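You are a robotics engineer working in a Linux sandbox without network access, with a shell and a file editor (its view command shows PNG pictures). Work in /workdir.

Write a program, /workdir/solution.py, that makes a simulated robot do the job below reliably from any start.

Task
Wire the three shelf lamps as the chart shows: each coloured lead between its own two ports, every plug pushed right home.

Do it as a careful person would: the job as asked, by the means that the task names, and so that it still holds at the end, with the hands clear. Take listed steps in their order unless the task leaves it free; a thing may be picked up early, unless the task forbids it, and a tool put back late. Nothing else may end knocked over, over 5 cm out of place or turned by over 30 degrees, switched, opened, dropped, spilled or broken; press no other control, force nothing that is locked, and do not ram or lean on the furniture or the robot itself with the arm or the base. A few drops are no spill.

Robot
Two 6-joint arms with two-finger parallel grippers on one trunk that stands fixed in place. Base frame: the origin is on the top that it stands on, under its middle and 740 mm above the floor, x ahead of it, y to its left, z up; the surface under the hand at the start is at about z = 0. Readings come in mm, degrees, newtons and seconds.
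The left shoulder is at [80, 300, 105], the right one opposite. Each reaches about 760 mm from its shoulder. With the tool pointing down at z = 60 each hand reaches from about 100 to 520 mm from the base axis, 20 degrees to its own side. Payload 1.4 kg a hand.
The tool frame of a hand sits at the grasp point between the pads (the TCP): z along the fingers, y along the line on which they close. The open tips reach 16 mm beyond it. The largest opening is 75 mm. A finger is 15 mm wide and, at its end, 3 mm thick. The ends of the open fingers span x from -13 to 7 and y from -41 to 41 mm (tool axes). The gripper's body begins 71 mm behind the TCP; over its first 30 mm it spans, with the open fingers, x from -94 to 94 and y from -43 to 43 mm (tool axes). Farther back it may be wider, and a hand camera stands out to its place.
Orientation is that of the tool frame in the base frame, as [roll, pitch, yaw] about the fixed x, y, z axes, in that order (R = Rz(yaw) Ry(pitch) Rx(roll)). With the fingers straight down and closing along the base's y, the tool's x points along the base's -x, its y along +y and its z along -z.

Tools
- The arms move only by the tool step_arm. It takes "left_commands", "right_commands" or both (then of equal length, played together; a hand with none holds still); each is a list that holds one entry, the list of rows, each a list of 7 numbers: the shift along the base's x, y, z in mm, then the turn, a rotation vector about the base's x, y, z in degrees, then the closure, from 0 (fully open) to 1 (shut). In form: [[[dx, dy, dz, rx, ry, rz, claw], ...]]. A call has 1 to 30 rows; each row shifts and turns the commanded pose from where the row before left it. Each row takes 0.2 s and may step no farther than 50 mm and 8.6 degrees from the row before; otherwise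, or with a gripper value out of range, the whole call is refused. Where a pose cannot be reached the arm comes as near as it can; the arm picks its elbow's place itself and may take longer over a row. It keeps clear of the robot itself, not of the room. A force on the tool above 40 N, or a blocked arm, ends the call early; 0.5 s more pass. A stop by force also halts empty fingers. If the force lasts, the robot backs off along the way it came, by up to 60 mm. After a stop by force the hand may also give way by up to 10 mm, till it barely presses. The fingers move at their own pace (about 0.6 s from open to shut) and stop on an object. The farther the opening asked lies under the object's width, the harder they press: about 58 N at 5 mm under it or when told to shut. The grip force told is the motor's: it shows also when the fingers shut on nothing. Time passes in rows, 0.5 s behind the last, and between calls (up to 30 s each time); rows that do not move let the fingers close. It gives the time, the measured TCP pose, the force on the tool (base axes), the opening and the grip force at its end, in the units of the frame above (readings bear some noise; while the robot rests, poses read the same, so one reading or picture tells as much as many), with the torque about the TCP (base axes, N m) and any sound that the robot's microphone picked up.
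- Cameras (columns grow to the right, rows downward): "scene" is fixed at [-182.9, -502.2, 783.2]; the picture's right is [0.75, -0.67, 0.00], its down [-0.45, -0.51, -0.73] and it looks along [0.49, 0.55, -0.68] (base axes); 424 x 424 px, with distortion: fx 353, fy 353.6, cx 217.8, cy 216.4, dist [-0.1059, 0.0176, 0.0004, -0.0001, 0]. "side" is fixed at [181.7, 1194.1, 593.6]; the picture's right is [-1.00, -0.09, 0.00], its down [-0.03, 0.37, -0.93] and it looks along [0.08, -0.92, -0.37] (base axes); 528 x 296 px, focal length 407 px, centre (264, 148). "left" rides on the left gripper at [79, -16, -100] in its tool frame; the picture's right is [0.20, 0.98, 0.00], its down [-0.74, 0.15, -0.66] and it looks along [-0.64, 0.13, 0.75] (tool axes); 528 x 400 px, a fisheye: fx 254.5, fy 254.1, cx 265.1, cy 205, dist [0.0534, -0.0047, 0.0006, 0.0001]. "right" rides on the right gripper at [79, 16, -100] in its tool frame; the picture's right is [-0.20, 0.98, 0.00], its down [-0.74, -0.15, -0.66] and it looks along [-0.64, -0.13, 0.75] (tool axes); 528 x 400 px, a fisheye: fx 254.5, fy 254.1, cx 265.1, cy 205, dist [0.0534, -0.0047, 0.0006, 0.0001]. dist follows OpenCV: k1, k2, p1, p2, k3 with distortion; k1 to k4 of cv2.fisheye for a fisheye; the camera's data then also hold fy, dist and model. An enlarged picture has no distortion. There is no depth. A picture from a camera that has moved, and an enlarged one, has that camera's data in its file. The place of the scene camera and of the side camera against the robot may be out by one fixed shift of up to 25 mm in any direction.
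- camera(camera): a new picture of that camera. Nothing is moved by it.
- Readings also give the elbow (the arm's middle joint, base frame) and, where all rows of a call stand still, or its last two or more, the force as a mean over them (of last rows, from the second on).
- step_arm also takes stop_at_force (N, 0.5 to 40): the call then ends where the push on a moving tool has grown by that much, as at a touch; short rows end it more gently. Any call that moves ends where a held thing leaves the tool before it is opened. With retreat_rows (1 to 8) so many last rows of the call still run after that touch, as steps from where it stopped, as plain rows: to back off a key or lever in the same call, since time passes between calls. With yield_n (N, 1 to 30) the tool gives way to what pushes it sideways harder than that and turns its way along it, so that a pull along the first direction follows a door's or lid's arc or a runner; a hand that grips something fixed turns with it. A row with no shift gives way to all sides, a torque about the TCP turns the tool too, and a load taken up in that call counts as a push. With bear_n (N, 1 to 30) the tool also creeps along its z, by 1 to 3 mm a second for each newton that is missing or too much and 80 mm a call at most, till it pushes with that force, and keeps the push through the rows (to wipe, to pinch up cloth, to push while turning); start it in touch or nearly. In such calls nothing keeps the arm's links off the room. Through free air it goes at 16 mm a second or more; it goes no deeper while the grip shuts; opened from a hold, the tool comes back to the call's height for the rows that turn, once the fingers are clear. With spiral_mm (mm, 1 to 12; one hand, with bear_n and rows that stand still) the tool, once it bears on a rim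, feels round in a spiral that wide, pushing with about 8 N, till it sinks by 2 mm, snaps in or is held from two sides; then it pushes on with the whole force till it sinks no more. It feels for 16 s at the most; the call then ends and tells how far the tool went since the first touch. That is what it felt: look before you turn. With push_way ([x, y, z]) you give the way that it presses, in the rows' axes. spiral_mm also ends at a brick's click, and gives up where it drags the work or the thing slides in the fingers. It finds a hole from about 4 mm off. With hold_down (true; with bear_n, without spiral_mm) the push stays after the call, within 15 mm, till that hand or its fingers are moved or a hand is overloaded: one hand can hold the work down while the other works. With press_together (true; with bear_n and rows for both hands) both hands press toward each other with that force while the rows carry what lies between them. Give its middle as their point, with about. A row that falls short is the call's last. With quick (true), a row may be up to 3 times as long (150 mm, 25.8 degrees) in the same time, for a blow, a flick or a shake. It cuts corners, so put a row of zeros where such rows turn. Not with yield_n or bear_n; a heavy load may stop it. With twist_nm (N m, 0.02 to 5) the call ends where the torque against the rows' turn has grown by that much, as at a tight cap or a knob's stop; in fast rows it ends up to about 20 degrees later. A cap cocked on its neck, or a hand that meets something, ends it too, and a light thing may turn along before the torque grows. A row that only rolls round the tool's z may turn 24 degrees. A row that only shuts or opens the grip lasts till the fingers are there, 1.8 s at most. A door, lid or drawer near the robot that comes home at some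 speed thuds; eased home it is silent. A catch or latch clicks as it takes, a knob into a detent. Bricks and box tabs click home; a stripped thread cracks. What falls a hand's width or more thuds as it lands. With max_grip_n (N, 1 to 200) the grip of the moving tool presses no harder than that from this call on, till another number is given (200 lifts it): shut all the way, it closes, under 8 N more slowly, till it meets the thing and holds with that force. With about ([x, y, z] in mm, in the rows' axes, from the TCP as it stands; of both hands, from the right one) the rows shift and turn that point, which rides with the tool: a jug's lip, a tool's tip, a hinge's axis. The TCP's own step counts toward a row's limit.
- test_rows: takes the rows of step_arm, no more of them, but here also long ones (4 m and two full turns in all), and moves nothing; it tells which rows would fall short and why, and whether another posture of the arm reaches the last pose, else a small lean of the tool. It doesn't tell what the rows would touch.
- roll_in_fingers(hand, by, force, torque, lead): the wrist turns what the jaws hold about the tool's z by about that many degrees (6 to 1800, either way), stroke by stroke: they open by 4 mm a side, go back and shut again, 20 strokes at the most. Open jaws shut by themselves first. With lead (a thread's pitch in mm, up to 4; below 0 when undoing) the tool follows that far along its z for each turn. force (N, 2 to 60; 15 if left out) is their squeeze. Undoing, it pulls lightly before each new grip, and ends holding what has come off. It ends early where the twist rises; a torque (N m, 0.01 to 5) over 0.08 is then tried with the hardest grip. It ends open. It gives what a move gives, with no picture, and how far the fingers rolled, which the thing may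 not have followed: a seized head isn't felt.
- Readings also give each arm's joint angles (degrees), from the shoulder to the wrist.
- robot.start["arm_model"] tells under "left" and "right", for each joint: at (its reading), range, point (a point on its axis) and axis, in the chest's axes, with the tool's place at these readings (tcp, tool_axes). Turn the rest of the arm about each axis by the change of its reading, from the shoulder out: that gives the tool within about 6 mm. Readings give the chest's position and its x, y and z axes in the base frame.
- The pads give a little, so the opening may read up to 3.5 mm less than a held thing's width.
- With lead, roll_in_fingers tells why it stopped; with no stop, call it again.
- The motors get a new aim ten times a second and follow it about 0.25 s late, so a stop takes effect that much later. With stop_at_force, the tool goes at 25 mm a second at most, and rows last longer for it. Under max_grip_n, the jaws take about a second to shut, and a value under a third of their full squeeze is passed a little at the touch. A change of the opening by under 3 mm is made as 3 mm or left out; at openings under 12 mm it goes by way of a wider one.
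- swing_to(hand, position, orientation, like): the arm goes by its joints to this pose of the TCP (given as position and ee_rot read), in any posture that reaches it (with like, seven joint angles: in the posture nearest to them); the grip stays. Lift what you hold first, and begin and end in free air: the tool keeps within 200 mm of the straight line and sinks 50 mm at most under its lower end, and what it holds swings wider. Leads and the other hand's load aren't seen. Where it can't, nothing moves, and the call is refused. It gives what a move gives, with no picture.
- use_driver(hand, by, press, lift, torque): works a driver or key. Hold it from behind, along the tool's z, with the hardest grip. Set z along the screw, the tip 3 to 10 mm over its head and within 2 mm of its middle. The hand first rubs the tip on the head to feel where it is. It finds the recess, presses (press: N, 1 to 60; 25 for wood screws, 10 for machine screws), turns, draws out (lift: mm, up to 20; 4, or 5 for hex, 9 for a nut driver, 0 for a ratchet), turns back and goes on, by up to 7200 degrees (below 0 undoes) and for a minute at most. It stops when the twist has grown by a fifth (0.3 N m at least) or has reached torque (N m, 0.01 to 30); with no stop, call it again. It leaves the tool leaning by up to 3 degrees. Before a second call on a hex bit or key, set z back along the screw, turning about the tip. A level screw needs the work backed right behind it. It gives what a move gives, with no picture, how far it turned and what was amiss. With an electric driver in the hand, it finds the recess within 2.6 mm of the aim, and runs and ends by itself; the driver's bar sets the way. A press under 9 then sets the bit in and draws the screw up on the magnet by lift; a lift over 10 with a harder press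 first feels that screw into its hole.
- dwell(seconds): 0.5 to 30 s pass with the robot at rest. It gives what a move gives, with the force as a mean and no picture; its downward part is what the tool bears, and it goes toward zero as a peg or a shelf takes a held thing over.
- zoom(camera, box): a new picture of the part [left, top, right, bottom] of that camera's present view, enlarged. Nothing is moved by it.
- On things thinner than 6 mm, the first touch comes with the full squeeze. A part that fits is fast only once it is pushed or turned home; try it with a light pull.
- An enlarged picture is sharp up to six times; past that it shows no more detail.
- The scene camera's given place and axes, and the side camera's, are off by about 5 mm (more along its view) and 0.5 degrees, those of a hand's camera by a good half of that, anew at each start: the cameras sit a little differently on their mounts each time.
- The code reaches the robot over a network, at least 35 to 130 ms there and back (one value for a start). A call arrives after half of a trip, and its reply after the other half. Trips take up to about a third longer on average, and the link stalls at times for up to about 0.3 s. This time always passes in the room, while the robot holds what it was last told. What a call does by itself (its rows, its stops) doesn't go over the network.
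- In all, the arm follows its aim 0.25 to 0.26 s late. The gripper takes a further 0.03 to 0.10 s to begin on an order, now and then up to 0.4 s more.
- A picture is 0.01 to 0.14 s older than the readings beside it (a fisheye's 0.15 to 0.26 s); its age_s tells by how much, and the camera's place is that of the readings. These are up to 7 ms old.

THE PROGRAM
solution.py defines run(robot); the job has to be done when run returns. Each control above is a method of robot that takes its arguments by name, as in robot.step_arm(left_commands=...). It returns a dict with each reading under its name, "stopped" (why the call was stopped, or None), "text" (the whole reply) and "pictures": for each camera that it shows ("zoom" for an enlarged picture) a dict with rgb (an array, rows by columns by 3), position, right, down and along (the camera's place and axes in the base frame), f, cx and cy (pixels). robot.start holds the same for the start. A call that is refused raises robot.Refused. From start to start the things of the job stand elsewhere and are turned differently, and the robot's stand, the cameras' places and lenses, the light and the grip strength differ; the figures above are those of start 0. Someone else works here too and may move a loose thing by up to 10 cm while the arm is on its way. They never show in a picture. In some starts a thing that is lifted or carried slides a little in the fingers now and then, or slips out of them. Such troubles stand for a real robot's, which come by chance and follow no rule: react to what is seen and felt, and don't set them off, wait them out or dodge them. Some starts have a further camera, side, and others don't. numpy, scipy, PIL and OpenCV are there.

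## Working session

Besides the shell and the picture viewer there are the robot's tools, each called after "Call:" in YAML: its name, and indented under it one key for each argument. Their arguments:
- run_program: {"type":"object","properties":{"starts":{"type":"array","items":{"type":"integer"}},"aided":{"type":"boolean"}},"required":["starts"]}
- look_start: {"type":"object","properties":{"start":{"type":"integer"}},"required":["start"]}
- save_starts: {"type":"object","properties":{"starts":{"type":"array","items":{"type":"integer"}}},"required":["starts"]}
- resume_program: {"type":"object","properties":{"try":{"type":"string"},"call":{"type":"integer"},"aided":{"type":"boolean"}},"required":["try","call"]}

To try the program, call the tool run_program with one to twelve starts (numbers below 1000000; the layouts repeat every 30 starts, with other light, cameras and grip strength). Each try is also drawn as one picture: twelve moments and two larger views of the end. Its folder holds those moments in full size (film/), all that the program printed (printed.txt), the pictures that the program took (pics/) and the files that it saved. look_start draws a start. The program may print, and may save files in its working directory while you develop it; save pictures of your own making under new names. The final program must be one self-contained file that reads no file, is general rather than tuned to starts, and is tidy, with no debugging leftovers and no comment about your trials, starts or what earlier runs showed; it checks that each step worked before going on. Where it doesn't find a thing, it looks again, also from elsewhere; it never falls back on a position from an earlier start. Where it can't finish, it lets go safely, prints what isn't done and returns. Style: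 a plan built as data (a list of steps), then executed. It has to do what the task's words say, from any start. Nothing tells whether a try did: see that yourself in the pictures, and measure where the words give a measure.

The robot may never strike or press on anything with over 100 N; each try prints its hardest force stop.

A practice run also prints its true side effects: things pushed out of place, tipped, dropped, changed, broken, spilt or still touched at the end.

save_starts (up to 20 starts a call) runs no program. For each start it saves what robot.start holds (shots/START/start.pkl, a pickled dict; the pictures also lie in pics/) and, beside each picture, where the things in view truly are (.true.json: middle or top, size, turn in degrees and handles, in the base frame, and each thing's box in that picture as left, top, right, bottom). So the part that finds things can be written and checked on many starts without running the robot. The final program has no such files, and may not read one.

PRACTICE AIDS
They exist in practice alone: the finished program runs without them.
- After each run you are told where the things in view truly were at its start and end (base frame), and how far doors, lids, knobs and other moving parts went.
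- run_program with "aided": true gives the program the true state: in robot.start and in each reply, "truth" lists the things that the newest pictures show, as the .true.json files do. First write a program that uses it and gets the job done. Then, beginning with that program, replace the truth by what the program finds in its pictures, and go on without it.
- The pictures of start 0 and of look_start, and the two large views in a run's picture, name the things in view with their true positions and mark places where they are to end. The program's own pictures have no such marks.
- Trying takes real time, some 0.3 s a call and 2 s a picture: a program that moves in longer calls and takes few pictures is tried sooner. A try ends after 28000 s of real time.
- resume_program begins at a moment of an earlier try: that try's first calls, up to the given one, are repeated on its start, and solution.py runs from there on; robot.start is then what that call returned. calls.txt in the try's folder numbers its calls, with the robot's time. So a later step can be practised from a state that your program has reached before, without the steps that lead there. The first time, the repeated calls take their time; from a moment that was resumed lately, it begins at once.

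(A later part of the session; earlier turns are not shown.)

```bash
cd /workdir && ls -la . src dev runs | head -120 && wc -l src/*.py && cat dev/mk.sh
```

```text
.:
total 108
drwxr-xr-x  9 agent agent  4096 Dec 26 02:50 .
drwxr-xr-x 22 root  root   4096 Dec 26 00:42 ..
drwxr-xr-x  2 agent agent  4096 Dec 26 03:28 dev
drwxr-xr-x  2 agent agent  4096 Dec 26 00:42 pics
drwxr-xr-x 24 agent agent  4096 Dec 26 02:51 runs
drwxr-xr-x 32 agent agent  4096 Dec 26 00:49 shots
-rw-r--r--  1 agent agent 71930 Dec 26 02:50 solution.py
drwxr-xr-x  2 agent agent  4096 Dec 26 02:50 src
drwxr-xr-x  2 agent agent  4096 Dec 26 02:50 src_v1
drwxr-xr-x  3 agent agent  4096 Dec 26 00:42 start0

dev:
total 11904
drwxr-xr-x 2 agent agent    4096 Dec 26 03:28 .
drwxr-xr-x 9 agent agent    4096 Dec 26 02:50 ..
-rw-r--r-- 1 agent agent   67724 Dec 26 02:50 S.py
-rw-r--r-- 1 agent agent   70347 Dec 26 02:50 all.py
-rw-r--r-- 1 agent agent    1066 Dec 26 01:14 an1.py
-rw-r--r-- 1 agent agent     671 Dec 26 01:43 an2.py
-rw-r--r-- 1 agent agent    3428 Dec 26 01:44 base.py
-rw-r--r-- 1 agent agent    6176 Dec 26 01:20 bm.py
-rw-r--r-- 1 agent agent    1583 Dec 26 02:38 dbg.py
-rw-r--r-- 1 agent agent     450 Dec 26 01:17 f1.py
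-rw-r--r-- 1 agent agent     398 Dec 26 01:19 f2.py
-rw-r--r-- 1 agent agent    1546 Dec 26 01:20 f3.py
-rw-r--r-- 1 agent agent     682 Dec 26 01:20 f4.py
-rw-r--r-- 1 agent agent    1755 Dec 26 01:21 f5.py
-rw-r--r-- 1 agent agent    2412 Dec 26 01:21 f6.py
-rw-r--r-- 1 agent agent    1348 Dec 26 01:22 f7.py
-rw-r--r-- 1 agent agent    3153 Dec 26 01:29 f8.py
-rw-r--r-- 1 agent agent    3427 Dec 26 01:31 fing.pkl
-rw-r--r-- 1 agent agent   19813 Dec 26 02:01 frames.pkl
-rw-r--r-- 1 agent agent    1587 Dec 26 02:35 lay.py
-rw-r--r-- 1 agent agent     257 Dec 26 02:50 lg.sh
-rw-r--r-- 1 agent agent     216 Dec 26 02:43 mk.sh
-rw-r--r-- 1 agent agent     597 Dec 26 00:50 montage.py
-rw-r--r-- 1 agent agent     563 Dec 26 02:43 ms.py
-rw-r--r-- 1 agent agent    5717 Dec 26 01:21 po.pkl
-rw-r--r-- 1 agent agent    6310 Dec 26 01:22 po2.pkl
-rw-r--r-- 1 agent agent     955 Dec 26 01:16 rect.py
-rw-r--r-- 1 agent agent 1680918 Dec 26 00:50 s0.png
-rw-r--r-- 1 agent agent 3367234 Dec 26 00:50 scenes0.png
-rw-r--r-- 1 agent agent 3393350 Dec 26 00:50 scenes12.png
-rw-r--r-- 1 agent agent 1694518 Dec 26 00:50 scenes24.png
-rw-r--r-- 1 agent agent     643 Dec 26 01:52 sh.py
-rw-r--r-- 1 agent agent     586 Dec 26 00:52 show.py
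-rw-r--r-- 1 agent agent     677 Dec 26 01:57 t1.py
-rw-r--r-- 1 agent agent    1039 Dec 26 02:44 t10.py
-rw-r--r-- 1 agent agent     781 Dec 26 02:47 t11.py
-rw-r--r-- 1 agent agent     760 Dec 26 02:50 t12.py
-rw-r--r-- 1 agent agent    1465 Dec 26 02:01 t2.py
-rw-r--r-- 1 agent agent     670 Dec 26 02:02 t3.py
-rw-r--r-- 1 agent agent    1035 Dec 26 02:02 t4.py
-rw-r--r-- 1 agent agent    1485 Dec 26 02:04 t5.py
-rw-r--r-- 1 agent agent    1149 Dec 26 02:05 t6.py
-rw-r--r-- 1 agent agent    1182 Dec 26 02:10 t7.py
-rw-r--r-- 1 agent agent     883 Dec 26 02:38 t8.py
-rw-r--r-- 1 agent agent     418 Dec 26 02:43 t9.py
-rw-r--r-- 1 agent agent     678 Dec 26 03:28 tr.py
-rw-r--r-- 1 agent agent    1850 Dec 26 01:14 tri.py
-rw-r--r-- 1 agent agent     887 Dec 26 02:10 u.py
-rw-r--r-- 1 agent agent 1683653 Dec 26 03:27 v.png
-rw-r--r-- 1 agent agent    1528 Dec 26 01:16 vis.py
-rw-r--r-- 1 agent agent    2819 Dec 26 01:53 x1.py
-rw-r--r-- 1 agent agent     485 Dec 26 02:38 x2.py

runs:
total 96
drwxr-xr-x 24 agent agent 4096 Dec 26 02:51 .
drwxr-xr-x  9 agent agent 4096 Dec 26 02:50 ..
drwxr-xr-x  4 agent agent 4096 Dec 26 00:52 003_start0
drwxr-xr-x  4 agent agent 4096 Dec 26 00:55 004_start0
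drwxr-xr-x  4 agent agent 4096 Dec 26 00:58 005_start0
drwxr-xr-x  4 agent agent 4096 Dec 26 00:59 006_start0
drwxr-xr-x  4 agent agent 4096 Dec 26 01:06 007_start0
drwxr-xr-x  4 agent agent 4096 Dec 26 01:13 008_start0
drwxr-xr-x  4 agent agent 4096 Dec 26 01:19 009_start0
drwxr-xr-x  4 agent agent 4096 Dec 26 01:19 009_start3
drwxr-xr-x  4 agent agent 4096 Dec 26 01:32 010_start0
drwxr-xr-x  4 agent agent 4096 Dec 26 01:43 011_start0
drwxr-xr-x  4 agent agent 4096 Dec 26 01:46 012_start0
drwxr-xr-x  4 agent agent 4096 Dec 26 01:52 013_start0
drwxr-xr-x  4 agent agent 4096 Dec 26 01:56 014_start0
drwxr-xr-x  4 agent agent 4096 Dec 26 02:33 015_start0
drwxr-xr-x  4 agent agent 4096 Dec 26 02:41 016_start1
drwxr-xr-x  4 agent agent 4096 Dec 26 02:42 016_start11
drwxr-xr-x  4 agent agent 4096 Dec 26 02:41 016_start21
drwxr-xr-x  4 agent agent 4096 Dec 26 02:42 016_start25
drwxr-xr-x  4 agent agent 4096 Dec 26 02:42 016_start6
drwxr-xr-x  4 agent agent 4096 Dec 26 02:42 016_start7
drwxr-xr-x  4 agent agent 4096 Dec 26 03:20 017_start0
drwxr-xr-x  4 agent agent 4096 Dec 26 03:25 017_start7

src:
total 88
drwxr-xr-x 2 agent agent  4096 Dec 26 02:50 .
drwxr-xr-x 9 agent agent  4096 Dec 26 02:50 ..
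-rw-r--r-- 1 agent agent  6826 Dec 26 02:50 a_base.py
-rw-r--r-- 1 agent agent  6706 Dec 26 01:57 b_board.py
-rw-r--r-- 1 agent agent  1783 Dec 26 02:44 bb_chart.py
-rw-r--r-- 1 agent agent  3077 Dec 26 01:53 c_hand.py
-rw-r--r-- 1 agent agent 12224 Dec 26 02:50 d_plug.py
-rw-r--r-- 1 agent agent 11014 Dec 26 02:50 e_arm.py
-rw-r--r-- 1 agent agent  3705 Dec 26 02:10 f_room.py
-rw-r--r-- 1 agent agent 25012 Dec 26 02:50 h_job.py
  180 src/a_base.py
  128 src/b_board.py
   32 src/bb_chart.py
   56 src/c_hand.py
  234 src/d_plug.py
  221 src/e_arm.py
   63 src/f_room.py
  493 src/h_job.py
 1407 total
cd /workdir; cat $(LC_ALL=C ls src/*.py) > dev/all.py
grep -v '#dbg$' dev/all.py > dev/S.py
if [ "$1" = final ]; then cp dev/S.py solution.py; elif [ "$1" = dbg ]; then cat dev/all.py dev/dbg.py $2 > solution.py; fi
```

```bash
cd /workdir && cat src/h_job.py
```

```text
# ---------------------------------------------------------------- ways to take a plug

LEAN = 35.0
OPEN = 28.0
# `along` is where the pads take the plug behind its front face, `tips` their height over the table.
Pinch = namedtuple("Pinch", "along gap tips")
Grasp = namedtuple("Grasp", "arm lean backward direct")
PINCHES = {Pinch(along, gap, tips): abs(along - 16) / 3 + 1.5 * (gap < OPEN) + 5 * (tips > 3)
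           for along in (16, 19, 13, 22, 10, 7) for gap in (OPEN, 20) for tips in (2.5, 5.3)}


def pinch_costs(cables):
    """What speaks against each pinch: mostly the cables that the fingers would come down on."""
    x, y = AROUND[..., 0], np.abs(AROUND[..., 1])
    costs = {}
    for pinch, cost in PINCHES.items():
        under = cables & (np.abs(x + pinch.along + 1) < 9) & (y < pinch.gap / 2 + 4)
        on_top = (under & (y < 4)).sum()
        costs[pinch] = cost + (under.sum() if pinch.tips < 3 or on_top else 0.02 * under.sum()) / 2
    return costs


def grasp_pose(frame, grasp, pinch):
    """The tool's pose that has the ends of its pads on a plug that lies in this frame."""
    heading = heading_of(frame) + 180 * grasp.backward
    tool = leaning((0, 0, 0), heading, grasp.lean)
    corners = carry(tool, FINGER_OUTLINE[1:3])
    lowest = corners[corners[:, 2].argmin()]
    touch = lowest + turn(Z * heading) @ X * np.sign(grasp.lean) * 2 if grasp.lean else corners.mean(0)
    place = carry(frame, -X * pinch.along) - touch
    return shifted(tool, [*place[:2], frame[2, 3] - AXIS_Z + pinch.tips - lowest[2]])


def seated_frame(port, depth=0.0):
    return pose(port_place(port) + X * depth)


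def distance(a, b):
    return np.linalg.norm(a[:2] - b[:2])


# ---------------------------------------------------------------- the job

class Job:
    def __init__(self, robot):
        self.robot = robot
        self.arms = [Arm(robot, side) for side in ("left", "right")]
        self.active = None
        self.table = {}             # the table's tint in each camera
        self.wiring = {}            # port: the colour that the chart asks for
        self.seated = set()
        self.sightings = []         # loose plugs
        self.last_seen = {}         # colour: where a loose plug was before it went out of sight
        self.failures = Counter()

    # ---- moving about

    def go(self, arm, goal, gap=None, height=75):
        """Take an arm to a pose. Only one arm is out at a time."""
        if self.active not in (None, arm):
            self.park()
        self.active = arm
        path = route(arm, goal, self.seated, height)
        arm.play(arm.led(path) + path[-1:], gap)

    def park(self):
        arm = self.active
        if arm is not None:
            self.go(arm, arm.own_side((265, 330, 125), 0, 8))
        self.active = None

    def nearest_arms(self, *places):
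        def stretch(arm):
            shoulder = carry(arm.base(), arm.chain.points[0])
            return max(distance(place, shoulder) for place in places) - 80 * (arm is self.active)
        return sorted(self.arms, key=stretch)

    # ---- seeing

    def masked(self, view):
        """Leave the seated plugs out of a picture."""
        for port in self.seated:
            ends = port_place(port) - X * np.array([[3], [BODY + 6]])
            if ((ends - view.frame[:3, 3]) @ view.frame[:3, 2] > 20).all():
                a, b = np.clip(view.project(ends), -3000, 3000).astype(int).tolist()
                cv2.line(view.hidden, a, b, 1, max(1, int(15 * view.scale(ends).max())))
        return view

    def observe(self, arm, spread=(4, 4, 4, 1, 1, 1), reaches=(8, 5, 3, 2)):
        """Take a picture, and put the arm's idea of its own place right by the board in it."""
        view = self.masked(arm.look())
        fix = fit_board(view, view.frame, [port for port in PORTS if port not in self.seated], reaches, spread)
        view.fixed = fix is not None and fix.share > 0.5
        note("  fix", fix and twist_of(inverse(view.frame) @ fix.frame), fix and round(fix.share, 2), fix and len(fix.ports))  #dbg
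        if view.fixed:
            arm.learn(fix)
            view.frame = arm.tool() @ arm.mount
        keep(view, "w", arm)  #dbg
        return view

    def close_up(self, arm, place, width):
        view = arm.zoom(place, width)
        view.maps = colour_maps(view, self.table[arm.side])
        return view

    def scan(self, arm):
        """Note the loose plugs in a new picture from above. Gives the picture."""
        view = self.observe(arm)
        self.table[arm.side] = table_tint(view)
        view.maps = colour_maps(view, self.table[arm.side])
        view.plugs = [plug for plug in find_plugs(view, view.maps, COLOURS) if plug.score > 0.62]
        for old in list(self.sightings):
            around = carry(old.frame, [(20, 0, 0), (-55, 0, 0), (-13, 20, 0), (-13, -20, 0)])
            if any(plug.colour == old.colour and distance(plug.middle, old.middle) < 30 for plug in view.plugs):
                self.sightings.remove(old)
            elif view.shows(view.project(around)).all() and view.scale(old.middle) > 0.9:
                self.sightings.remove(old)
                self.last_seen[old.colour] = old.middle
        self.sightings = view.plugs + self.sightings
        note("  seen", *[f"{p.colour[:3]}{p.frame[:2, 3]}{heading_of(p.frame):.0f}/{p.score:.2f}" for p in view.plugs])  #dbg
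        return view

    def loose(self, colour):
        """The likeliest sightings of this colour, no more than there can be."""
        seated = sum(self.wiring[port] == colour for port in self.seated)
        plugs = [plug for plug in self.sightings if plug.colour == colour]
        return sorted(plugs, key=lambda plug: plug.score < 0.75)[:2 - seated]

    def look_down_on(self, spot, height=100):
        """Bring a camera steeply over a spot of the table and scan. Gives None if none gets there."""
        for arm in self.nearest_arms(spot):
            out = spot - carry(arm.base(), arm.chain.points[0])
            bearing = np.degrees(np.arctan2(out[1], out[0]))
            for lean, ahead, heading in ((0, 25, 0), (0, -10, 0), (0, 50, bearing), (8, -10, bearing), (18, -50, bearing)):
                place = np.r_[spot[:2], height] + turn(Z * heading) @ X * ahead
                place[0] = min(place[0], -35)
                tool = leaning(place, heading, lean)
                if stance(arm, tool, 60, self.seated, 10) is not None:
                    self.go(arm, tool, 60)
                    return self.scan(arm)
        return None

    # ---- first steps

    def calibrate(self, arm):
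        """Learn how the camera sits on the hand, where the board stands, and the arm's own errors."""
        self.active = self.active or arm
        if self.active is not arm:
            self.park()
        self.active = arm
        if not arm.fixes:
            start = arm.view(self.robot.start["pictures"][arm.side], 4)
            camera, start.frame = start.frame, shifted(start.frame, -450 * X)
            fix = search_board(start)
            arm.stand = pose((*(fix.frame[:2, 3] - camera[:2, 3]), 0))
            note(arm.side, "board", arm.stand[:2, 3], round(fix.share, 2))  #dbg
            first = arm.joints, fix
        self.go(arm, arm.own_side((250, 300, 125), 0, 0))
        picture = self.robot.camera(camera=arm.side)["pictures"][arm.side]
        arm.mount, share = fit_mount(View(picture), arm.mount)
        keep(View(picture), "m", arm)  #dbg
        note(arm.side, "mount", twist_of(inverse(camera_mount(arm.side)) @ arm.mount), share)  #dbg
        now, (arm.joints, fix) = arm.joints, first
        arm.learn(fix)
        arm.joints = now
        for place, heading, lean in (((320, 240, 90), -20, 30), ((330, 110, 70), 25, 35)):
            self.go(arm, arm.own_side(place, heading, lean), 60)
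            self.observe(arm, (8, 8, 8, 2, 2, 2), (14, 10, 6, 4, 3, 2))
        for place in ((270, 60, 125), (270, 310, 125)):
            self.go(arm, arm.own_side(place, 0, 3))
            self.scan(arm)
        note(arm.side, "errors", arm.errors)  #dbg

    def read_chart(self):
        readings = Counter()
        for place, heading, lean in (((360, 125, 190), -20, 80), ((370, 60, 180), -20, 85), ((380, 180, 190), -35, 85)):
            for arm in sorted(self.arms, key=lambda arm: arm is not self.active):
                self.go(arm, arm.own_side(place, heading, lean), 75)
                arm.look()
                view = arm.zoom(CHART_FOOT + 150 * CHART_UP, 620)
                keep(view, "z", arm)  #dbg
                readings += chart_readings(view)
                note("  chart", readings.most_common(2))  #dbg
                for colours, count in readings.most_common(1):
                    if count >= 15 and count > 0.8 * readings.total():
                        self.wiring = dict(zip(PORTS, colours))
                        return
        raise Trouble("the chart could not be read")

    # ---- what to do next

    def drawback(self, port, plug):
        """What speaks against taking this plug to this port now.

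        Plugs near the board go first, before seated plugs and their cables come to lie over them.
        """
        ends = [end for end, colour in self.wiring.items() if colour == plug.colour]
        low, high = sorted(PORTS[end] for end in ends)
        cost = -plug.middle[0] / 100 + distance(plug.middle, port_place(port)) / 300
        cost += 2 * self.failures[port] - 2.5 * any(end in self.seated for end in ends)
        for other in (other for colour in COLOURS for other in self.loose(colour) if other is not plug):
            x, y, _ = other.middle
            cost += 4 * ramp(x, -105, -75) * (abs(y - PORTS[port]) < 35)
            cost += 1.2 * ramp(x, -200, -80) * (other.colour != plug.colour and low - 25 < y < high + 25)
            back, side, _ = carry(inverse(other.frame), plug.middle)
            cost += 1.0 * (other.colour != plug.colour and -200 < back < -30 and abs(side) < 25)
        return cost

    def urgency(self, port):
        return min((self.drawback(port, plug) for plug in self.loose(self.wiring[port])), default=8 + 2 * self.failures[port])

    # ---- taking a plug

    def locate(self, port):
        """A loose plug for this port, freshly seen from close above, and the cables around it."""
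        colour, tried = self.wiring[port], []
        grid = [np.array([x, y, 0.]) for x in (-90, -210) for y in range(-450, 451, 180)]
        for _ in range(16):
            centre = self.last_seen.get(colour, port_place(port))
            known = [plug.middle for plug in sorted(self.loose(colour), key=lambda plug: self.drawback(port, plug))]
            spots = [spot for spot in known if all(distance(spot, old) > 15 for old in tried)] + [
                spot for spot in sorted(grid, key=lambda spot: distance(spot, centre))
                if all(distance(spot, old) > 50 for old in tried)]
            if not spots:
                break
            tried.append(spots[0])
            view = self.look_down_on(spots[0])
            near = [plug for plug in view.plugs if plug.colour == colour and distance(plug.middle, spots[0]) < 60] if view else []
            for plug in sorted(near, key=lambda plug: distance(plug.middle, spots[0])):
                close = self.close_up(self.active, plug.middle, 90)
                frame, score = refind_plug(close, plug.frame, colour)
                cables = cables_around(close, frame, colour)
                keep(close, "t", self.active, plug=frame, guess=plug.frame, colour=colour, cables=cables, table=self.table[self.active.side])  #dbg
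                note("  top", twist_of(inverse(plug.frame) @ frame), round(score, 2), cables.sum())  #dbg
                if score > 0.55:
                    plug.frame = frame
                    return plug, cables
                self.sightings.remove(plug)
        raise Hidden(f"no loose {colour} plug was found")

    def fits(self, arm, held, port):
        """Whether this arm can put a plug that it holds like this into the port."""
        return all(stance(arm, seated_frame(port, depth) @ inverse(held), OPEN, self.seated, 2) is not None
                   for depth in (0, -30))

    def grasps(self, frame, pinch, port):
        """The ways to take a plug that lies like this, those that lead straight to the port first."""
        arms = self.nearest_arms(frame[:3, 3], port_place(port))
        direct = [Grasp(arm, lean, False, True) for arm in arms for lean in (LEAN, LEAN + 6, LEAN - 7)]
        others = [Grasp(arm, lean, backward, False) for arm in arms for lean in (20, 0, LEAN, -20, -LEAN)
                  for backward in (False, True)]
        for grasp in direct + others:
            tool = grasp_pose(frame, grasp, pinch)
            if all(stance(grasp.arm, shifted(tool, Z * up), pinch.gap, self.seated) is not None for up in (0, 45)) and (
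                    not grasp.direct or self.fits(grasp.arm, inverse(tool) @ frame, port)):
                yield grasp

    def take(self, plug, grasp, pinch):
        arm, frame = grasp.arm, plug.frame
        self.go(arm, shifted(grasp_pose(frame, grasp, pinch), Z * 25), pinch.gap, 60)
        self.observe(arm)
        view = self.close_up(arm, middle_of(frame), 70)
        seen, score = refind_plug(view, frame, plug.colour)
        keep(view, "v", arm, plug=seen, guess=frame, colour=plug.colour, table=self.table[arm.side])  #dbg
        note("  hover", twist_of(inverse(frame) @ seen), round(score, 2))  #dbg
        if score < 0.35:
            raise Trouble(f"the {plug.colour} plug is no longer there")
        frame = blend(frame, seen, 0.7) if score > 0.6 else frame
        tool = grasp_pose(frame, grasp, pinch)
        arm.move(shifted(tool, Z * 18), 8)
        arm.move(shifted(tool, Z * 2), 6)
        arm.settle(tool)
        view = arm.zoom(middle_of(frame), 55)
        closer, share = fit_plug(view, frame, plug.colour, (3, 3, 1, 0.01, 1.5, 5))
        keep(view, "g", arm, plug=closer, guess=frame, colour=plug.colour)  #dbg
        note("  down", arm.tool()[:3, 3] - tool[:3, 3], "plug", twist_of(inverse(frame) @ closer), round(share, 2))  #dbg
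        held = inverse(arm.tool()) @ (closer if share > 0.5 else frame)
        along, across = unit(held[:3, 0] * [1, 0, 1]), np.sign(held[1, 1]) * Y
        arm.grip(0)
        arm.held = pose(held[:3, 3] * [1, 0, 1], np.column_stack([along, across, np.cross(along, across)]))
        note("  shut", arm.opening)  #dbg
        if not 9 < arm.opening < 12.8:
            raise Trouble(f"the fingers did not shut on the {plug.colour} plug alone")
        self.sightings = [old for old in self.sightings if old.colour != plug.colour or distance(old.middle, plug.middle) > 25]

    def draw_out(self, arm, cables):
        """Draw the held plug back from under any cable that lies over its front."""
        x, y = AROUND[..., 0], AROUND[..., 1]
        tips = carry(inverse(arm.held), 16 * Z)[0]
        over = x[cables & (np.abs(y) < 5) & (x > tips)]
        if len(over) > 8:
            note("  draw out", BARREL + 6 - over.min())  #dbg
            back = (arm.tool() @ arm.held)[:3, 0] * [1, 1, 0] * (over.min() - BARREL - 6)
            arm.move(shifted(arm.tool(), back + Z * 2), 8)

    def measure_hold(self, arm, colour):
        """Put right how the plug sits in the fingers, where it may have slid."""
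        if arm.opening < 8:
            raise Trouble(f"the {colour} plug slipped out")
        guess = arm.tool() @ arm.held
        view = arm.zoom(middle_of(guess), 50)
        frame, share = fit_plug(view, guess, colour, (2, 0.7, 2, 0.01, 3, 1.5))
        keep(view, "h", arm, plug=frame, guess=guess, colour=colour)  #dbg
        note("  hold", twist_of(inverse(guess) @ frame), round(share, 2))  #dbg
        if share > 0.5:
            arm.held = inverse(arm.tool()) @ frame

    # ---- putting it down

    def lay_aside(self, arm, colour, port):
        """Lay the held plug on a free spot from which it can be taken straight to its port."""
        goal, here = port_place(port), (arm.tool() @ arm.held)[:3, 3]
        tied = [port_place(end) for end in self.seated if self.wiring[end] == colour]

        def cost(frame):
            middle = middle_of(frame)
            crowd = sum(ramp(distance(middle, plug.middle), 60, 25) for plug in self.sightings)
            return (0.3 * distance(middle, goal) + 0.2 * distance(middle, here) + abs(heading_of(frame)) + 150 * crowd
                    + 40 * (distance(middle, here) < 30))

        frames = [lying((x, y), heading) for x in (-110, -140, -175) for y in np.arange(-300, 301, 30) + goal[1]
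                  for heading in range(-150, 181, 30) if all(distance(np.array([x, y]), end) < 290 for end in tied)]
        choice = None
        for frame in sorted(frames, key=cost)[:400]:
            tool = shifted(frame, Z * 2) @ inverse(arm.held)
            if all(stance(arm, shifted(tool, Z * up), OPEN, self.seated, 6) is not None for up in (0, 45)):
                direct = any(grasp.direct for grasp in islice(self.grasps(frame, min(PINCHES, key=PINCHES.get), port), 1))
                choice = (frame, tool) if direct or choice is None else choice
                if direct:
                    break
        if choice is None:
            raise Trouble(f"there is no place for the {colour} plug")
        note("  lay", choice[0][:2, 3], heading_of(choice[0]))  #dbg
        self.go(arm, choice[1], height=60)
        self.let_go(arm)
        self.sightings.insert(0, Plug(colour, choice[0], 1))

    def let_go(self, arm, gap=OPEN - 4):
        arm.held = None
        arm.grip(gap)
        arm.move(shifted(arm.tool(), [-6, 0, 40]), 15)

    def drag(self, colour, spot):
        """Pull a plug that can't be taken out into the open by its own cable."""
        view = self.look_down_on(spot - 30 * X)
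        if view is None:
            raise Trouble(f"the {colour} lead lies out of reach")
        pinch = Pinch(0, 20, 0.5)
        for frame in free_stretches(view, colour, spot):
            for grasp in (Grasp(arm, lean, backward, False) for arm in self.nearest_arms(frame[:3, 3])
                          for lean in (0, 20) for backward in (False, True)):
                arm, tool = grasp.arm, grasp_pose(frame, grasp, pinch)
                away = unit(unit((frame[:3, 3] - spot) * [1, 1, 0]) - 0.7 * X) * 70
                if all(stance(arm, shifted(tool, by), OPEN, self.seated) is not None for by in (0 * Z, 45 * Z, away, away + 45 * Z)):
                    note("  drag", frame[:2, 3], heading_of(frame), away)  #dbg
                    self.go(arm, shifted(tool, Z * 20), pinch.gap, 60)
                    self.observe(arm)
                    arm.move(shifted(tool, Z * 2), 6)
                    arm.settle(tool)
                    arm.grip(0)
                    note("  shut", arm.opening)  #dbg
                    arm.move(shifted(tool, away + Z * 5), 10)
                    self.let_go(arm)
                    self.last_seen[colour] = spot + away
                    return
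        raise Trouble(f"the {colour} lead has no free stretch")

    # ---- putting it in

    def line_up(self, arm, port, offset):
        """Run the plug's tip up to the hole until it gets there in line. Gives the joints and their lead."""
        goal = seated_frame(port, -BARREL - 3) @ pose(offset) @ inverse(arm.held)
        end, start = (arm.joints_for(shifted(goal, -back * X), arm.joints) for back in (0, 12))
        if end is None or start is None:
            raise Trouble(f"the {arm.side} arm can't reach {port}")
        way = np.where(end >= start, 1.0, -1.0)
        start = end - way * np.maximum(np.abs(end - start), 0.7)
        lead = 0.8 * way * FRICTION
        for run_up in range(6):
            arm.play([start + lead - 1.6 * way * FRICTION] * 3 + list(np.linspace(start, end, 7) + lead))
            miss = carry(arm.tool() @ arm.held, X * BARREL) - port_place(port) - offset
            note("  line", miss)  #dbg
            if np.hypot(*miss[1:]) < 0.8 + 0.15 * run_up and abs(miss[0] + 3) < 2.5:
                break
            lead += (0.75 if run_up == 0 else 0.5) * (end - arm.joints)
        return end, lead

    def press(self, arm, port, offset, end, lead):
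        """Press the plug straight in with a growing force. Gives whether it snapped home."""
        def depth():
            return (arm.tool() @ arm.held)[0, 3]

        home = arm.joints_for(seated_frame(port, -2) @ pose(offset) @ inverse(arm.held), end)
        text = arm.play(list(np.linspace(end, home, 8)[1:] + lead) + [
            home + lead / 2 + arm.strain(home, X * force) for force in np.linspace(1, 8, 6)])
        note("  touch", (arm.tool() @ arm.held)[:3, 3] - port_place(port))  #dbg
        for forces in ((11, 14, 17, 20, 22, 24), (8, 14, 19, 23, 26, 28)):
            try:
                text += arm.play([home + lead / 2 + arm.strain(home, X * force) for force in forces])
                note("  push", (arm.tool() @ arm.held)[:3, 3] - port_place(port), "snap" in text)  #dbg
                arm.play([home + arm.strain(home, X * force) for force in (18, 12, 6, 2, 0)])
            except Stopped as stop:
                text += stop.text
            note("  eased", (arm.tool() @ arm.held)[:3, 3] - port_place(port), "snap" in text)  #dbg
            if "snap" in text or depth() < -7:
                break
        return "snap" in text

    def insert(self, arm, colour, port):
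        offsets = ((0, 0, 0), (0, 0, 0), (0, 0, 2), (0, 0, -2), (0, 2, 0), (0, -2, 0))
        self.go(arm, seated_frame(port, -BARREL - 14) @ inverse(arm.held))
        for offset in np.array(offsets, float):
            front = seated_frame(port, -BARREL - 14) @ inverse(arm.held)
            arm.move(front, 6)
            arm.settle(front, 3, 2)
            self.observe(arm)
            self.measure_hold(arm, colour)
            if not self.fits(arm, arm.held, port):
                raise Trouble(f"the {colour} plug has slid too far in the fingers")
            if self.press(arm, port, offset, *self.line_up(arm, port, offset)):
                self.seated.add(port)
                self.let_go(arm)
                self.observe(arm)  #dbg
                keep(arm.zoom(middle_of(seated_frame(port)), 60), "s", arm, plug=seated_frame(port), colour=colour, table=self.table[arm.side])  #dbg
                return
        raise Trouble(f"the {colour} plug did not go into {port}")

    def connect(self, port):
        """Put a plug of the chart's colour into this port."""
        colour = self.wiring[port]
        for _ in range(4):
            try:
                plug, cables = self.locate(port)
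            except Hidden:
                self.drag(colour, self.last_seen.get(colour, port_place(port) - 60 * X))
                continue
            costs = pinch_costs(cables)
            pinch = sorted(costs, key=costs.get)[0]
            grasp = next(self.grasps(plug.frame, pinch, port), None)
            note("  grasp", grasp and (grasp.arm.side, grasp[1:]), pinch, round(costs[pinch], 1))  #dbg
            if grasp is None or costs[pinch] > 20 or self.failures[port] % 3 == 2:
                if not self.failures[port]:
                    raise Trouble(f"the {colour} plug is hemmed in")
                self.drag(colour, plug.middle)
                self.failures[port] += self.failures[port] % 3 == 2
                continue
            self.take(plug, grasp, pinch)
            self.draw_out(grasp.arm, cables)
            if grasp.direct:
                return self.insert(grasp.arm, colour, port)
            self.lay_aside(grasp.arm, colour, port)
        raise Trouble(f"the {colour} plug could not be taken")

    def recover(self):
        """After trouble: lay down what is held, and lift the hand clear."""
        arm = self.active
        if arm is None:
            return
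        try:
            plug = None if arm.held is None else arm.tool() @ arm.held
            if plug is not None and arm.opening > 3 and plug[2, 3] > AXIS_Z + 8:
                arm.move(shifted(arm.tool(), X * min(0, -100 - plug[0, 3])), 10)
                arm.move(shifted(arm.tool(), Z * (AXIS_Z + 3 - plug[2, 3])), 10)
        except Trouble:
            pass
        try:
            if arm.tool()[2, 3] < 70 or arm.gap < 10:
                self.let_go(arm)
        except Trouble:
            pass


def run(robot):
    job = Job(robot)
    for arm in job.arms:
        job.calibrate(arm)
    job.read_chart()
    while True:
        todo = [port for port in PORTS if port not in job.seated and job.failures[port] < 6]
        if not todo:
            break
        port = min(todo, key=job.urgency)
        note("==", job.wiring[port], port, " ".join(f"{p[:2]}{p[-2:]}:{job.urgency(p):.1f}" for p in todo))  #dbg
        try:
            job.connect(port)
        except Trouble as trouble:
            note("!! ", trouble)  #dbg
            job.failures[port] += 1
            job.recover()
    job.park()
    print("seated", len(job.seated))
```

```bash
cd /workdir && cat src/a_base.py src/b_board.py src/bb_chart.py src/c_hand.py
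```

```text
"""Wire the three shelf lamps as the chart shows.

Units are mm, degrees and newtons. Poses are 4 x 4 matrices in the board's frame: the origin lies
on the table under the splitter's IN port, x points into the boxes, y to the left and z up.
"""
from collections import Counter, namedtuple
from itertools import islice

import cv2
import numpy as np
from scipy.optimize import linear_sum_assignment
from scipy.spatial.transform import Rotation

X, Y, Z = np.eye(3)


class Trouble(Exception):
    """A step did not work out."""


class Hidden(Trouble):
    """A plug is nowhere to be seen."""


class Stopped(Trouble):
    """A move ended before its last row."""

    def __init__(self, why, text):
        super().__init__(why)
        self.text = text


# ---------------------------------------------------------------- geometry

def unit(v):
    return v / (np.linalg.norm(v, axis=-1, keepdims=True) + 1e-12)


def turn(vector):
    return cv2.Rodrigues(np.radians(np.asarray(vector, float)))[0]


def turn_of(matrix):
    return Rotation.from_matrix(matrix).as_rotvec(degrees=True)


def pose(place=(0, 0, 0), axes=np.eye(3)):
    result = np.eye(4)
    result[:3, :3], result[:3, 3] = axes, place
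    return result


def inverse(frame):
    return pose(-frame[:3, 3] @ frame[:3, :3], frame[:3, :3].T)


def carry(frame, points):
    return np.asarray(points, float) @ frame[:3, :3].T + frame[:3, 3]


def twist(step):
    """The pose that a shift and a rotation vector, six numbers in all, stand for."""
    return pose(step[:3], turn(step[3:]))


def twist_of(frame):
    return np.r_[frame[:3, 3], turn_of(frame[:3, :3])]


def shifted(frame, by):
    return pose(frame[:3, 3] + by, frame[:3, :3])


def blend(a, b, share):
    axes = turn(share * turn_of(b[:3, :3] @ a[:3, :3].T)) @ a[:3, :3]
    return pose(a[:3, 3] + share * (b[:3, 3] - a[:3, 3]), axes)


def squared_up(axes):
    u, _, v = np.linalg.svd(axes)
    return u @ v


def heading_of(frame):
    return np.degrees(np.arctan2(frame[1, 0], frame[0, 0]))


def wrapped(angle):
    return (angle + 180) % 360 - 180


def solve(errors, x, spread, outlier=None, rounds=4):
    """Least squares with a prior of zero mean on x. Gives x and its information matrix."""
    x, prior = np.array(x, float), np.diag(1 / np.square(spread, dtype=float))
    for _ in range(rounds):
        e = errors(x)
        slope = np.stack([(errors(x + step) - e) / 1e-3 for step in np.eye(len(x)) * 1e-3], 1)
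        weight = np.ones(len(e)) if outlier is None else 1 / (1 + (e / outlier) ** 2)
        information = slope.T @ (slope * weight[:, None]) + prior
        x -= np.linalg.solve(information, slope.T @ (weight * e) + prior @ x)
    return x, information


# ---------------------------------------------------------------- pictures

class View:
    """A picture with its lens. `frame` is the camera's pose: x right, y down, z along the view."""

    def __init__(self, picture, frame=None):
        self.rgb = picture["rgb"].astype(np.float32)
        self.focal = np.array([picture["f"], picture.get("fy", picture["f"])])
        self.centre = np.array([picture["cx"], picture["cy"]]) - 0.5
        self.fisheye = picture["dist"] if picture.get("model") == "fisheye" else None
        self.size = np.array(self.rgb.shape[1::-1])
        self.frame = frame
        self.grey = cv2.GaussianBlur(self.rgb.mean(2), (0, 0), 0.5)
        self.root = cv2.GaussianBlur(np.sqrt(self.rgb + 4), (0, 0), 0.8)
        self.hidden = np.zeros(self.rgb.shape[:2], np.float32)
        if self.fisheye is not None:
            columns, rows = np.meshgrid(*map(np.arange, self.size))
            self.hidden[np.hypot(columns - self.centre[0], rows - self.centre[1]) > 256] = 1

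    def project(self, points, frame=None):
        frame = self.frame if frame is None else frame
        ray = (points - frame[:3, 3]) @ frame[:3, :3]
        if self.fisheye is None:
            flat = ray[..., :2] / np.maximum(ray[..., 2:], 1e-3)
        else:
            out = np.hypot(ray[..., 0], ray[..., 1]) + 1e-9
            angle = np.arctan2(out, ray[..., 2])
            angle = angle * np.polyval([*self.fisheye[::-1], 1], angle ** 2)
            flat = ray[..., :2] * (angle / out)[..., None]
        return flat * self.focal + self.centre

    def sample(self, image, pixels, outside=None):
        grid = np.clip(pixels, -9, 9999).astype(np.float32).reshape(-1, pixels.shape[-2], 2)
        border = cv2.BORDER_REPLICATE if outside is None else cv2.BORDER_CONSTANT
        values = cv2.remap(image, grid, None, cv2.INTER_LINEAR, borderMode=border,
                           borderValue=outside or 0)
        return values.reshape(pixels.shape[:-1] + image.shape[2:])

    def shows(self, pixels):
        return self.sample(self.hidden, pixels, outside=1) < 0.01

    def scale(self, points, frame=None):
        """Pixels to a millimetre at these points."""
        frame = self.frame if frame is None else frame
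        ray = points - frame[:3, 3]
        depth = ray @ frame[:3, 2] if self.fisheye is None else np.linalg.norm(ray, axis=-1)
        return self.focal[0] / np.maximum(depth, 10)

    def normals(self, points, along, outward, frame=None):
        """The pixels of outline points and the outline's outward directions in the picture."""
        pixels = self.project(points, frame)
        across = unit(self.project(points + 0.1 * along, frame) - pixels)[:, ::-1] * [1, -1]
        side = ((self.project(points + 0.1 * outward, frame) - pixels) * across).sum(1)
        return pixels, across * np.sign(side)[:, None]

    def edges(self, image, pixels, across, reach):
        """The nearest strong edges along these directions, and their strengths.

        In a grey image only rises count, in a colour image any change.
        """
        steps = np.arange(-np.ceil(reach) - 1.5, np.ceil(reach) + 1.6, 0.5)
        lines = pixels[:, None] + steps[:, None] * across[:, None]
        along = (across[:, ::-1] * [1, -1])[:, None]
        profile = sum(self.sample(image, lines + k * along) for k in (-1.5, -0.5, 0.5, 1.5)) / 4
        rise, steps = profile[:, 2:] - profile[:, :-2], steps[1:-1]
        rise = np.linalg.norm(rise, axis=2) if rise.ndim == 3 else rise
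        peak = (rise[:, 1:-1] >= rise[:, :-2]) & (rise[:, 1:-1] >= rise[:, 2:])
        best = (peak * rise[:, 1:-1] * np.exp(-0.5 * (steps[1:-1] / reach) ** 2)).argmax(1)
        each = np.arange(len(best))
        before, at, after = (rise[each, best + k] for k in range(3))
        offset = steps[best + 1] + 0.5 * summit(before, at, after)
        return pixels + offset[:, None] * across, at * peak[each, best]


def summit(before, at, after):
    """Where the parabola through three evenly spaced values peaks."""
    return np.clip(0.5 * (before - after) / (before - 2 * at + after - 1e-9), -1, 1)


# ---------------------------------------------------------------- the board

PORT_Z = 34.0
PORTS = {"power out": 335, "dimmer in": 242, "dimmer out": 198, "brass lamp": 100, "splitter in": 0,
         "splitter 1": -40, "splitter 2": -80, "splitter 3": -120, "white lamp": -225,
         "green lamp": -340}
BOXES = [((0, y - half, 11.2), (62, y + half, 62), 4.3) for y, half in
         ((335, 37.2), (220, 47.5), (100, 27.5), (-60, 85), (-225, 27.5), (-340, 27.5))]
PLANK = ((0.4, -400, 0), (70, 390, 11.6), 1.0)
Fix = namedtuple("Fix", "frame information share ports")


def port_place(port):
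    return np.array([0, PORTS[port], PORT_Z])


def board_edges(spacing=4):
    """Points on the rounded edges of the boxes: core point, direction, side, radius, box."""
    rows = []
    for index, (low, high, radius) in enumerate(BOXES + [PLANK]):
        middle, half = np.add(low, high) / 2, np.subtract(high, low) / 2 - radius
        for axis, along in enumerate(np.eye(3)):
            count = max(1, int(2 * half[axis] / spacing))
            for signs in ((1, 1), (1, -1), (-1, 1), (-1, -1)):
                side = np.insert(signs, axis, 0)
                for share in (2 * np.arange(count) + 1) / count - 1:
                    rows.append([*middle + half * (side + 0.94 * share * along), *along, *side, radius, index])
    return np.array(rows)


BOARD_EDGES = board_edges()


def board_outline(eye):
    """The outline of the board from this place: points, their directions, outward directions."""
    core, along, side, radius, owner = np.split(BOARD_EDGES, [3, 6, 9, 10], axis=1)
    outward = unit(np.cross(along, core - eye))
    outward *= np.sign((outward * side).sum(1, keepdims=True))
    points = core + radius * outward
    seen = (outward * side > -1e-9).all(1)
    for index, (low, high, _) in enumerate(BOXES + [PLANK]):
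        a, b = ((np.add(corner, inset) - eye) / (points - eye + 1e-9) for corner, inset in ((low, .8), (high, -.8)))
        enter, leave = np.minimum(a, b).max(1), np.maximum(a, b).min(1)
        seen &= (enter >= leave) | (enter >= 1) | (owner[:, 0] == index)
    return points[seen], along[seen], outward[seen]


def find_hole(view, frame, place, reach):
    """The pixel of the port's hole within this many mm of its expected place, or None."""
    pitch, rim = 0.25, 22
    half = int(reach / pitch) + rim
    y, z = np.meshgrid(*[np.arange(-half, half + 1) * pitch] * 2)
    patch = view.sample(view.grey, view.project(place + np.stack([0 * y, y, z], -1), frame))
    radius = np.hypot(*np.meshgrid(*[np.arange(-rim, rim + 1) * pitch] * 2)).astype(np.float32)
    disc = np.clip((radius - 3.0) / 0.8, -0.5, 0.5)
    ring = np.exp(-0.5 * ((radius - 3.3) / 0.45) ** 2) - np.float32(0.3) * (radius < 2.8)
    score = np.maximum(*(cv2.matchTemplate(patch, form, cv2.TM_CCOEFF_NORMED) for form in (disc, ring)))
    _, best, _, (a, b) = cv2.minMaxLoc(score)
    if best < 0.7 or min(a, b) == 0 or max(a, b) == len(score) - 1:
        return None
    offset = np.array([a + summit(*score[b, a - 1:a + 2]), b + summit(*score[b - 1:b + 2, a])])
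    return view.project(place + np.r_[0, (offset + rim - half) * pitch], frame)


def fit_board(view, guess, empty, reaches=(8, 5, 3, 2), spread=(4, 4, 4, 1, 1, 1)):
    """The camera's pose from the board's outline and the holes of the empty ports."""
    x, information, share, holes = np.zeros(6), None, 0, {}
    for reach in reaches:
        frame = guess @ twist(x)
        points, along, outward = board_outline(frame[:3, 3])
        pixels, across = view.normals(points, along, outward, frame)
        keep = view.shows(pixels + 3 * across) & view.shows(pixels - 3 * across)
        keep &= view.scale(points, frame) > 0.6
        if keep.sum() < 30:
            return None
        points, across = points[keep], across[keep]
        found, strength = view.edges(view.root, pixels[keep], across, reach)
        weight = (strength > 0.3) / 1.2
        holes = {}
        for port in empty:
            place = port_place(port)
            scale = view.scale(place, frame)
            if scale > 0.9 and view.shows(view.project(place + 3.5 * np.array([Y, -Y, Z, -Z]), frame)).all():
                hole = find_hole(view, frame, place, max(1.5, reach / scale))
                if hole is not None:
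                    holes[port] = hole
        places = np.reshape([port_place(port) for port in holes], (-1, 3))
        centres = np.reshape(list(holes.values()), (-1, 2))

        def errors(step):
            trial = guess @ twist(step)
            outline = ((view.project(points, trial) - found) * across).sum(1) * weight
            return np.r_[outline, np.tile((view.project(places, trial) - centres).ravel(), 12)]

        x, information = solve(errors, x, spread, outlier=reach / 5)
        share = np.mean((np.abs(errors(x)[:len(points)]) < 0.8) & (weight > 0))
    return Fix(guess @ twist(x), information, share, list(holes))


def search_board(view):
    """The camera's pose when the board may stand anywhere along the table."""
    blurred = cv2.GaussianBlur(view.root, (0, 0), 1.5)
    gx, gy = (cv2.Sobel(blurred, cv2.CV_32F, *order) / 8 for order in ((1, 0), (0, 1)))
    tensor = np.dstack([(gx * gx - gy * gy).sum(2), 2 * (gx * gy).sum(2)])
    tensor /= np.linalg.norm(tensor, axis=2, keepdims=True) + 0.15 ** 2
    tensor[view.hidden > 0] = 0
    guesses = []
    for y in np.arange(-260, 261, 5):
        points, along, outward = board_outline(view.frame[:3, 3] + Y * y)
        near = view.scale(points - Y * y) > 0.6
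        points, along, outward = points[near], along[near], outward[near]
        steps = np.arange(-60, 61, 3)
        for yaw in np.arange(-10, 11, 2) if near.sum() > 30 else ():
            frame = pose(view.frame[:3, 3] + Y * y, turn(Z * yaw) @ view.frame[:3, :3])
            _, across = view.normals(points, along, outward, frame)
            doubled = np.stack([across[:, 0] ** 2 - across[:, 1] ** 2, 2 * across.prod(1)], 1)
            seen = view.sample(tensor, view.project(points - steps[:, None, None] * X, frame), outside=0)
            scores = (seen * doubled).sum((1, 2))
            guesses.append((scores.max(), shifted(frame, X * steps[scores.argmax()])))
    frames = []
    for _, frame in sorted(guesses, key=lambda guess: -guess[0]):
        if len(frames) < 10 and all(np.abs(twist_of(inverse(other) @ frame) / [15, 15, 15, 4, 4, 4]).max() > 1
                                    for other in frames):
            frames.append(frame)
    fixes = [fit_board(view, frame, PORTS, (12, 8, 6, 4, 3, 2), (10, 10, 10, 3, 3, 3)) for frame in frames]
    return max(filter(None, fixes), key=lambda fix: fix.share + 0.1 * len(fix.ports), default=None)


# ---------------------------------------------------------------- the chart

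CHART_FOOT, CHART_UP = np.array([104, 0, 98]), np.array([0.5, 0, 0.866])
INKS = {"red": (0.28, 0.9, 1), "orange": (0.12, 0.58, 1), "yellow": (0.05, 0.25, 1), "blue": (1, 0.8, 0.38),
        "black": (0.9, 0.93, 1)}        # how much red, green and blue light each ink takes away


def chart_readings(view):
    """Count what lines across the chart's wires say: the colours at the ports, from left to right.

    The chart draws the ports in a row, in the order that they have on the board. Just under that
    row a line crosses one wire to a port, and so each colour twice.
    """
    names, readings = list(INKS) * 2, Counter()
    inks = unit(np.array([INKS[name] for name in names]))
    y, up = np.meshgrid(np.arange(360, -360, -1), np.arange(90, 240, 2))
    for slant in np.linspace(-0.09, 0.09, 7):
        pixels = view.project(CHART_FOOT + y[..., None] * Y + (up + slant * y)[..., None] * CHART_UP)
        light = cv2.GaussianBlur(np.log(view.sample(view.rgb, pixels) + 3), (5, 1), 1.0)
        paper = cv2.morphologyEx(light, cv2.MORPH_CLOSE, np.ones((1, 15), np.uint8))
        ink = cv2.blur(paper - light, (3, 1))
        strength, white = ink.max(2), paper.min(2)
        wires = (strength > 0.18) & (strength == cv2.dilate(strength, np.ones((1, 11), np.uint8)))
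        wires &= (white > np.percentile(white, 90) - 0.45) & view.shows(pixels)
        for row in np.flatnonzero(wires.sum(1) == len(PORTS)):
            match = unit(ink[row, wires[row]]) @ inks.T
            wire, chosen = linear_sum_assignment(-match)
            if (match[wire, chosen] > np.maximum(0.96, match.max(1) - 0.02)).all():
                readings[tuple(names[k] for k in chosen)] += 1
    return readings


# ---------------------------------------------------------------- the hand

FINGER_OUTLINE = np.array([(-52.4, 0, -47.3), (-6.3, 0, 15.9), (5.9, 0, 15.7), (6.1, 2.7, 15.8),
                           (6.2, 7.6, -11.7), (6.4, 20.4, -42.5)])
FINGER_PARTS = [[(6, 0, 16), (6, 2.7, 16), (-6.3, 0, 16), (-6.3, 2.7, 16), (6, 0, -12), (6, 7.6, -12), (-27, 0, -12)],
                [(6, 0, -12), (6, 7.6, -12), (-27, 0, -12), (6.5, 22, -43), (7, 23, -62), (7, 0, -62),
                 (-60, 0, -56), (-30, 19, -50)]]
PALM = [(8, -44, -56), (8, 44, -56), (-20, -44, -64), (-20, 44, -64), (14, -44, -84), (14, 44, -84)]


def camera_mount(side):
    sign = 1 if side == "left" else -1
    right, along = np.array([0.2032 * sign, 0.979, 0]), np.array([-0.643, 0.1335 * sign, 0.754])
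    return pose((78.8, -16.4 * sign, -100.2), squared_up(np.column_stack([right, np.cross(along, right), along])))


def on_finger(points, gap, sign):
    return (np.array(points, float) + Y * gap / 2) * [1, sign, 1]


def hand_cover(view, mount, gap, margin):
    """The mask of the pixels that the hand itself takes up, widened by a margin in mm."""
    mask = np.zeros(view.hidden.shape, np.uint8)
    for corners in [on_finger(part, gap, sign) for part in FINGER_PARTS for sign in (1, -1)] + [np.array(PALM, float)]:
        shares = np.linspace(0, 1, 5)[:, None, None, None]
        points = (shares * corners[:, None] + (1 - shares) * corners).reshape(-1, 3)
        pixels = np.clip(view.project(points, mount), -5000, 5000).round().astype(np.int32)
        cv2.fillConvexPoly(mask, cv2.convexHull(pixels), 1)
    size = 2 * round(margin * view.focal[0] / 130) + 1
    return cv2.dilate(mask, cv2.getStructuringElement(cv2.MORPH_ELLIPSE, (size, size))).astype(np.float32)


def fit_mount(view, mount):
    """The camera's pose on the hand from the outline of the open fingers, and the share that fits."""
    points, along, outward = [], [], []
    for sign in (1, -1):
        corners = on_finger(FINGER_OUTLINE, 75, sign)
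        for k, (first, last, count) in enumerate(((.3, .95, 12), (.2, .8, 4), (.3, .7, 6), (.1, .85, 10), (.1, .7, 8))):
            for share in np.linspace(first, last, count):
                points.append(corners[k] + share * (corners[k + 1] - corners[k]))
                along.append(unit(corners[k + 1] - corners[k]))
                outward.append(Z if k == 2 else Y * sign * (1 if k > 2 else -1))
    points, along, outward = map(np.array, (points, along, outward))
    x, zoom = np.zeros(6), view.focal[0] / 254
    for reach in (14, 10, 6, 4, 2):
        pixels, across = view.normals(points, along, outward, mount @ twist(x))
        found, strength = view.edges(view.grey, pixels, across, reach * zoom)
        weight = ((strength > 2) & view.shows(pixels)) / (0.4 * zoom)

        def errors(step):
            return ((view.project(points, mount @ twist(step)) - found) * across).sum(1) * weight

        x, _ = solve(errors, x, (3, 3, 4, 0.25, 0.25, 0.25), outlier=reach / 2)
    return mount @ twist(x), np.mean((np.abs(errors(x)) < 2) & (weight > 0))
```

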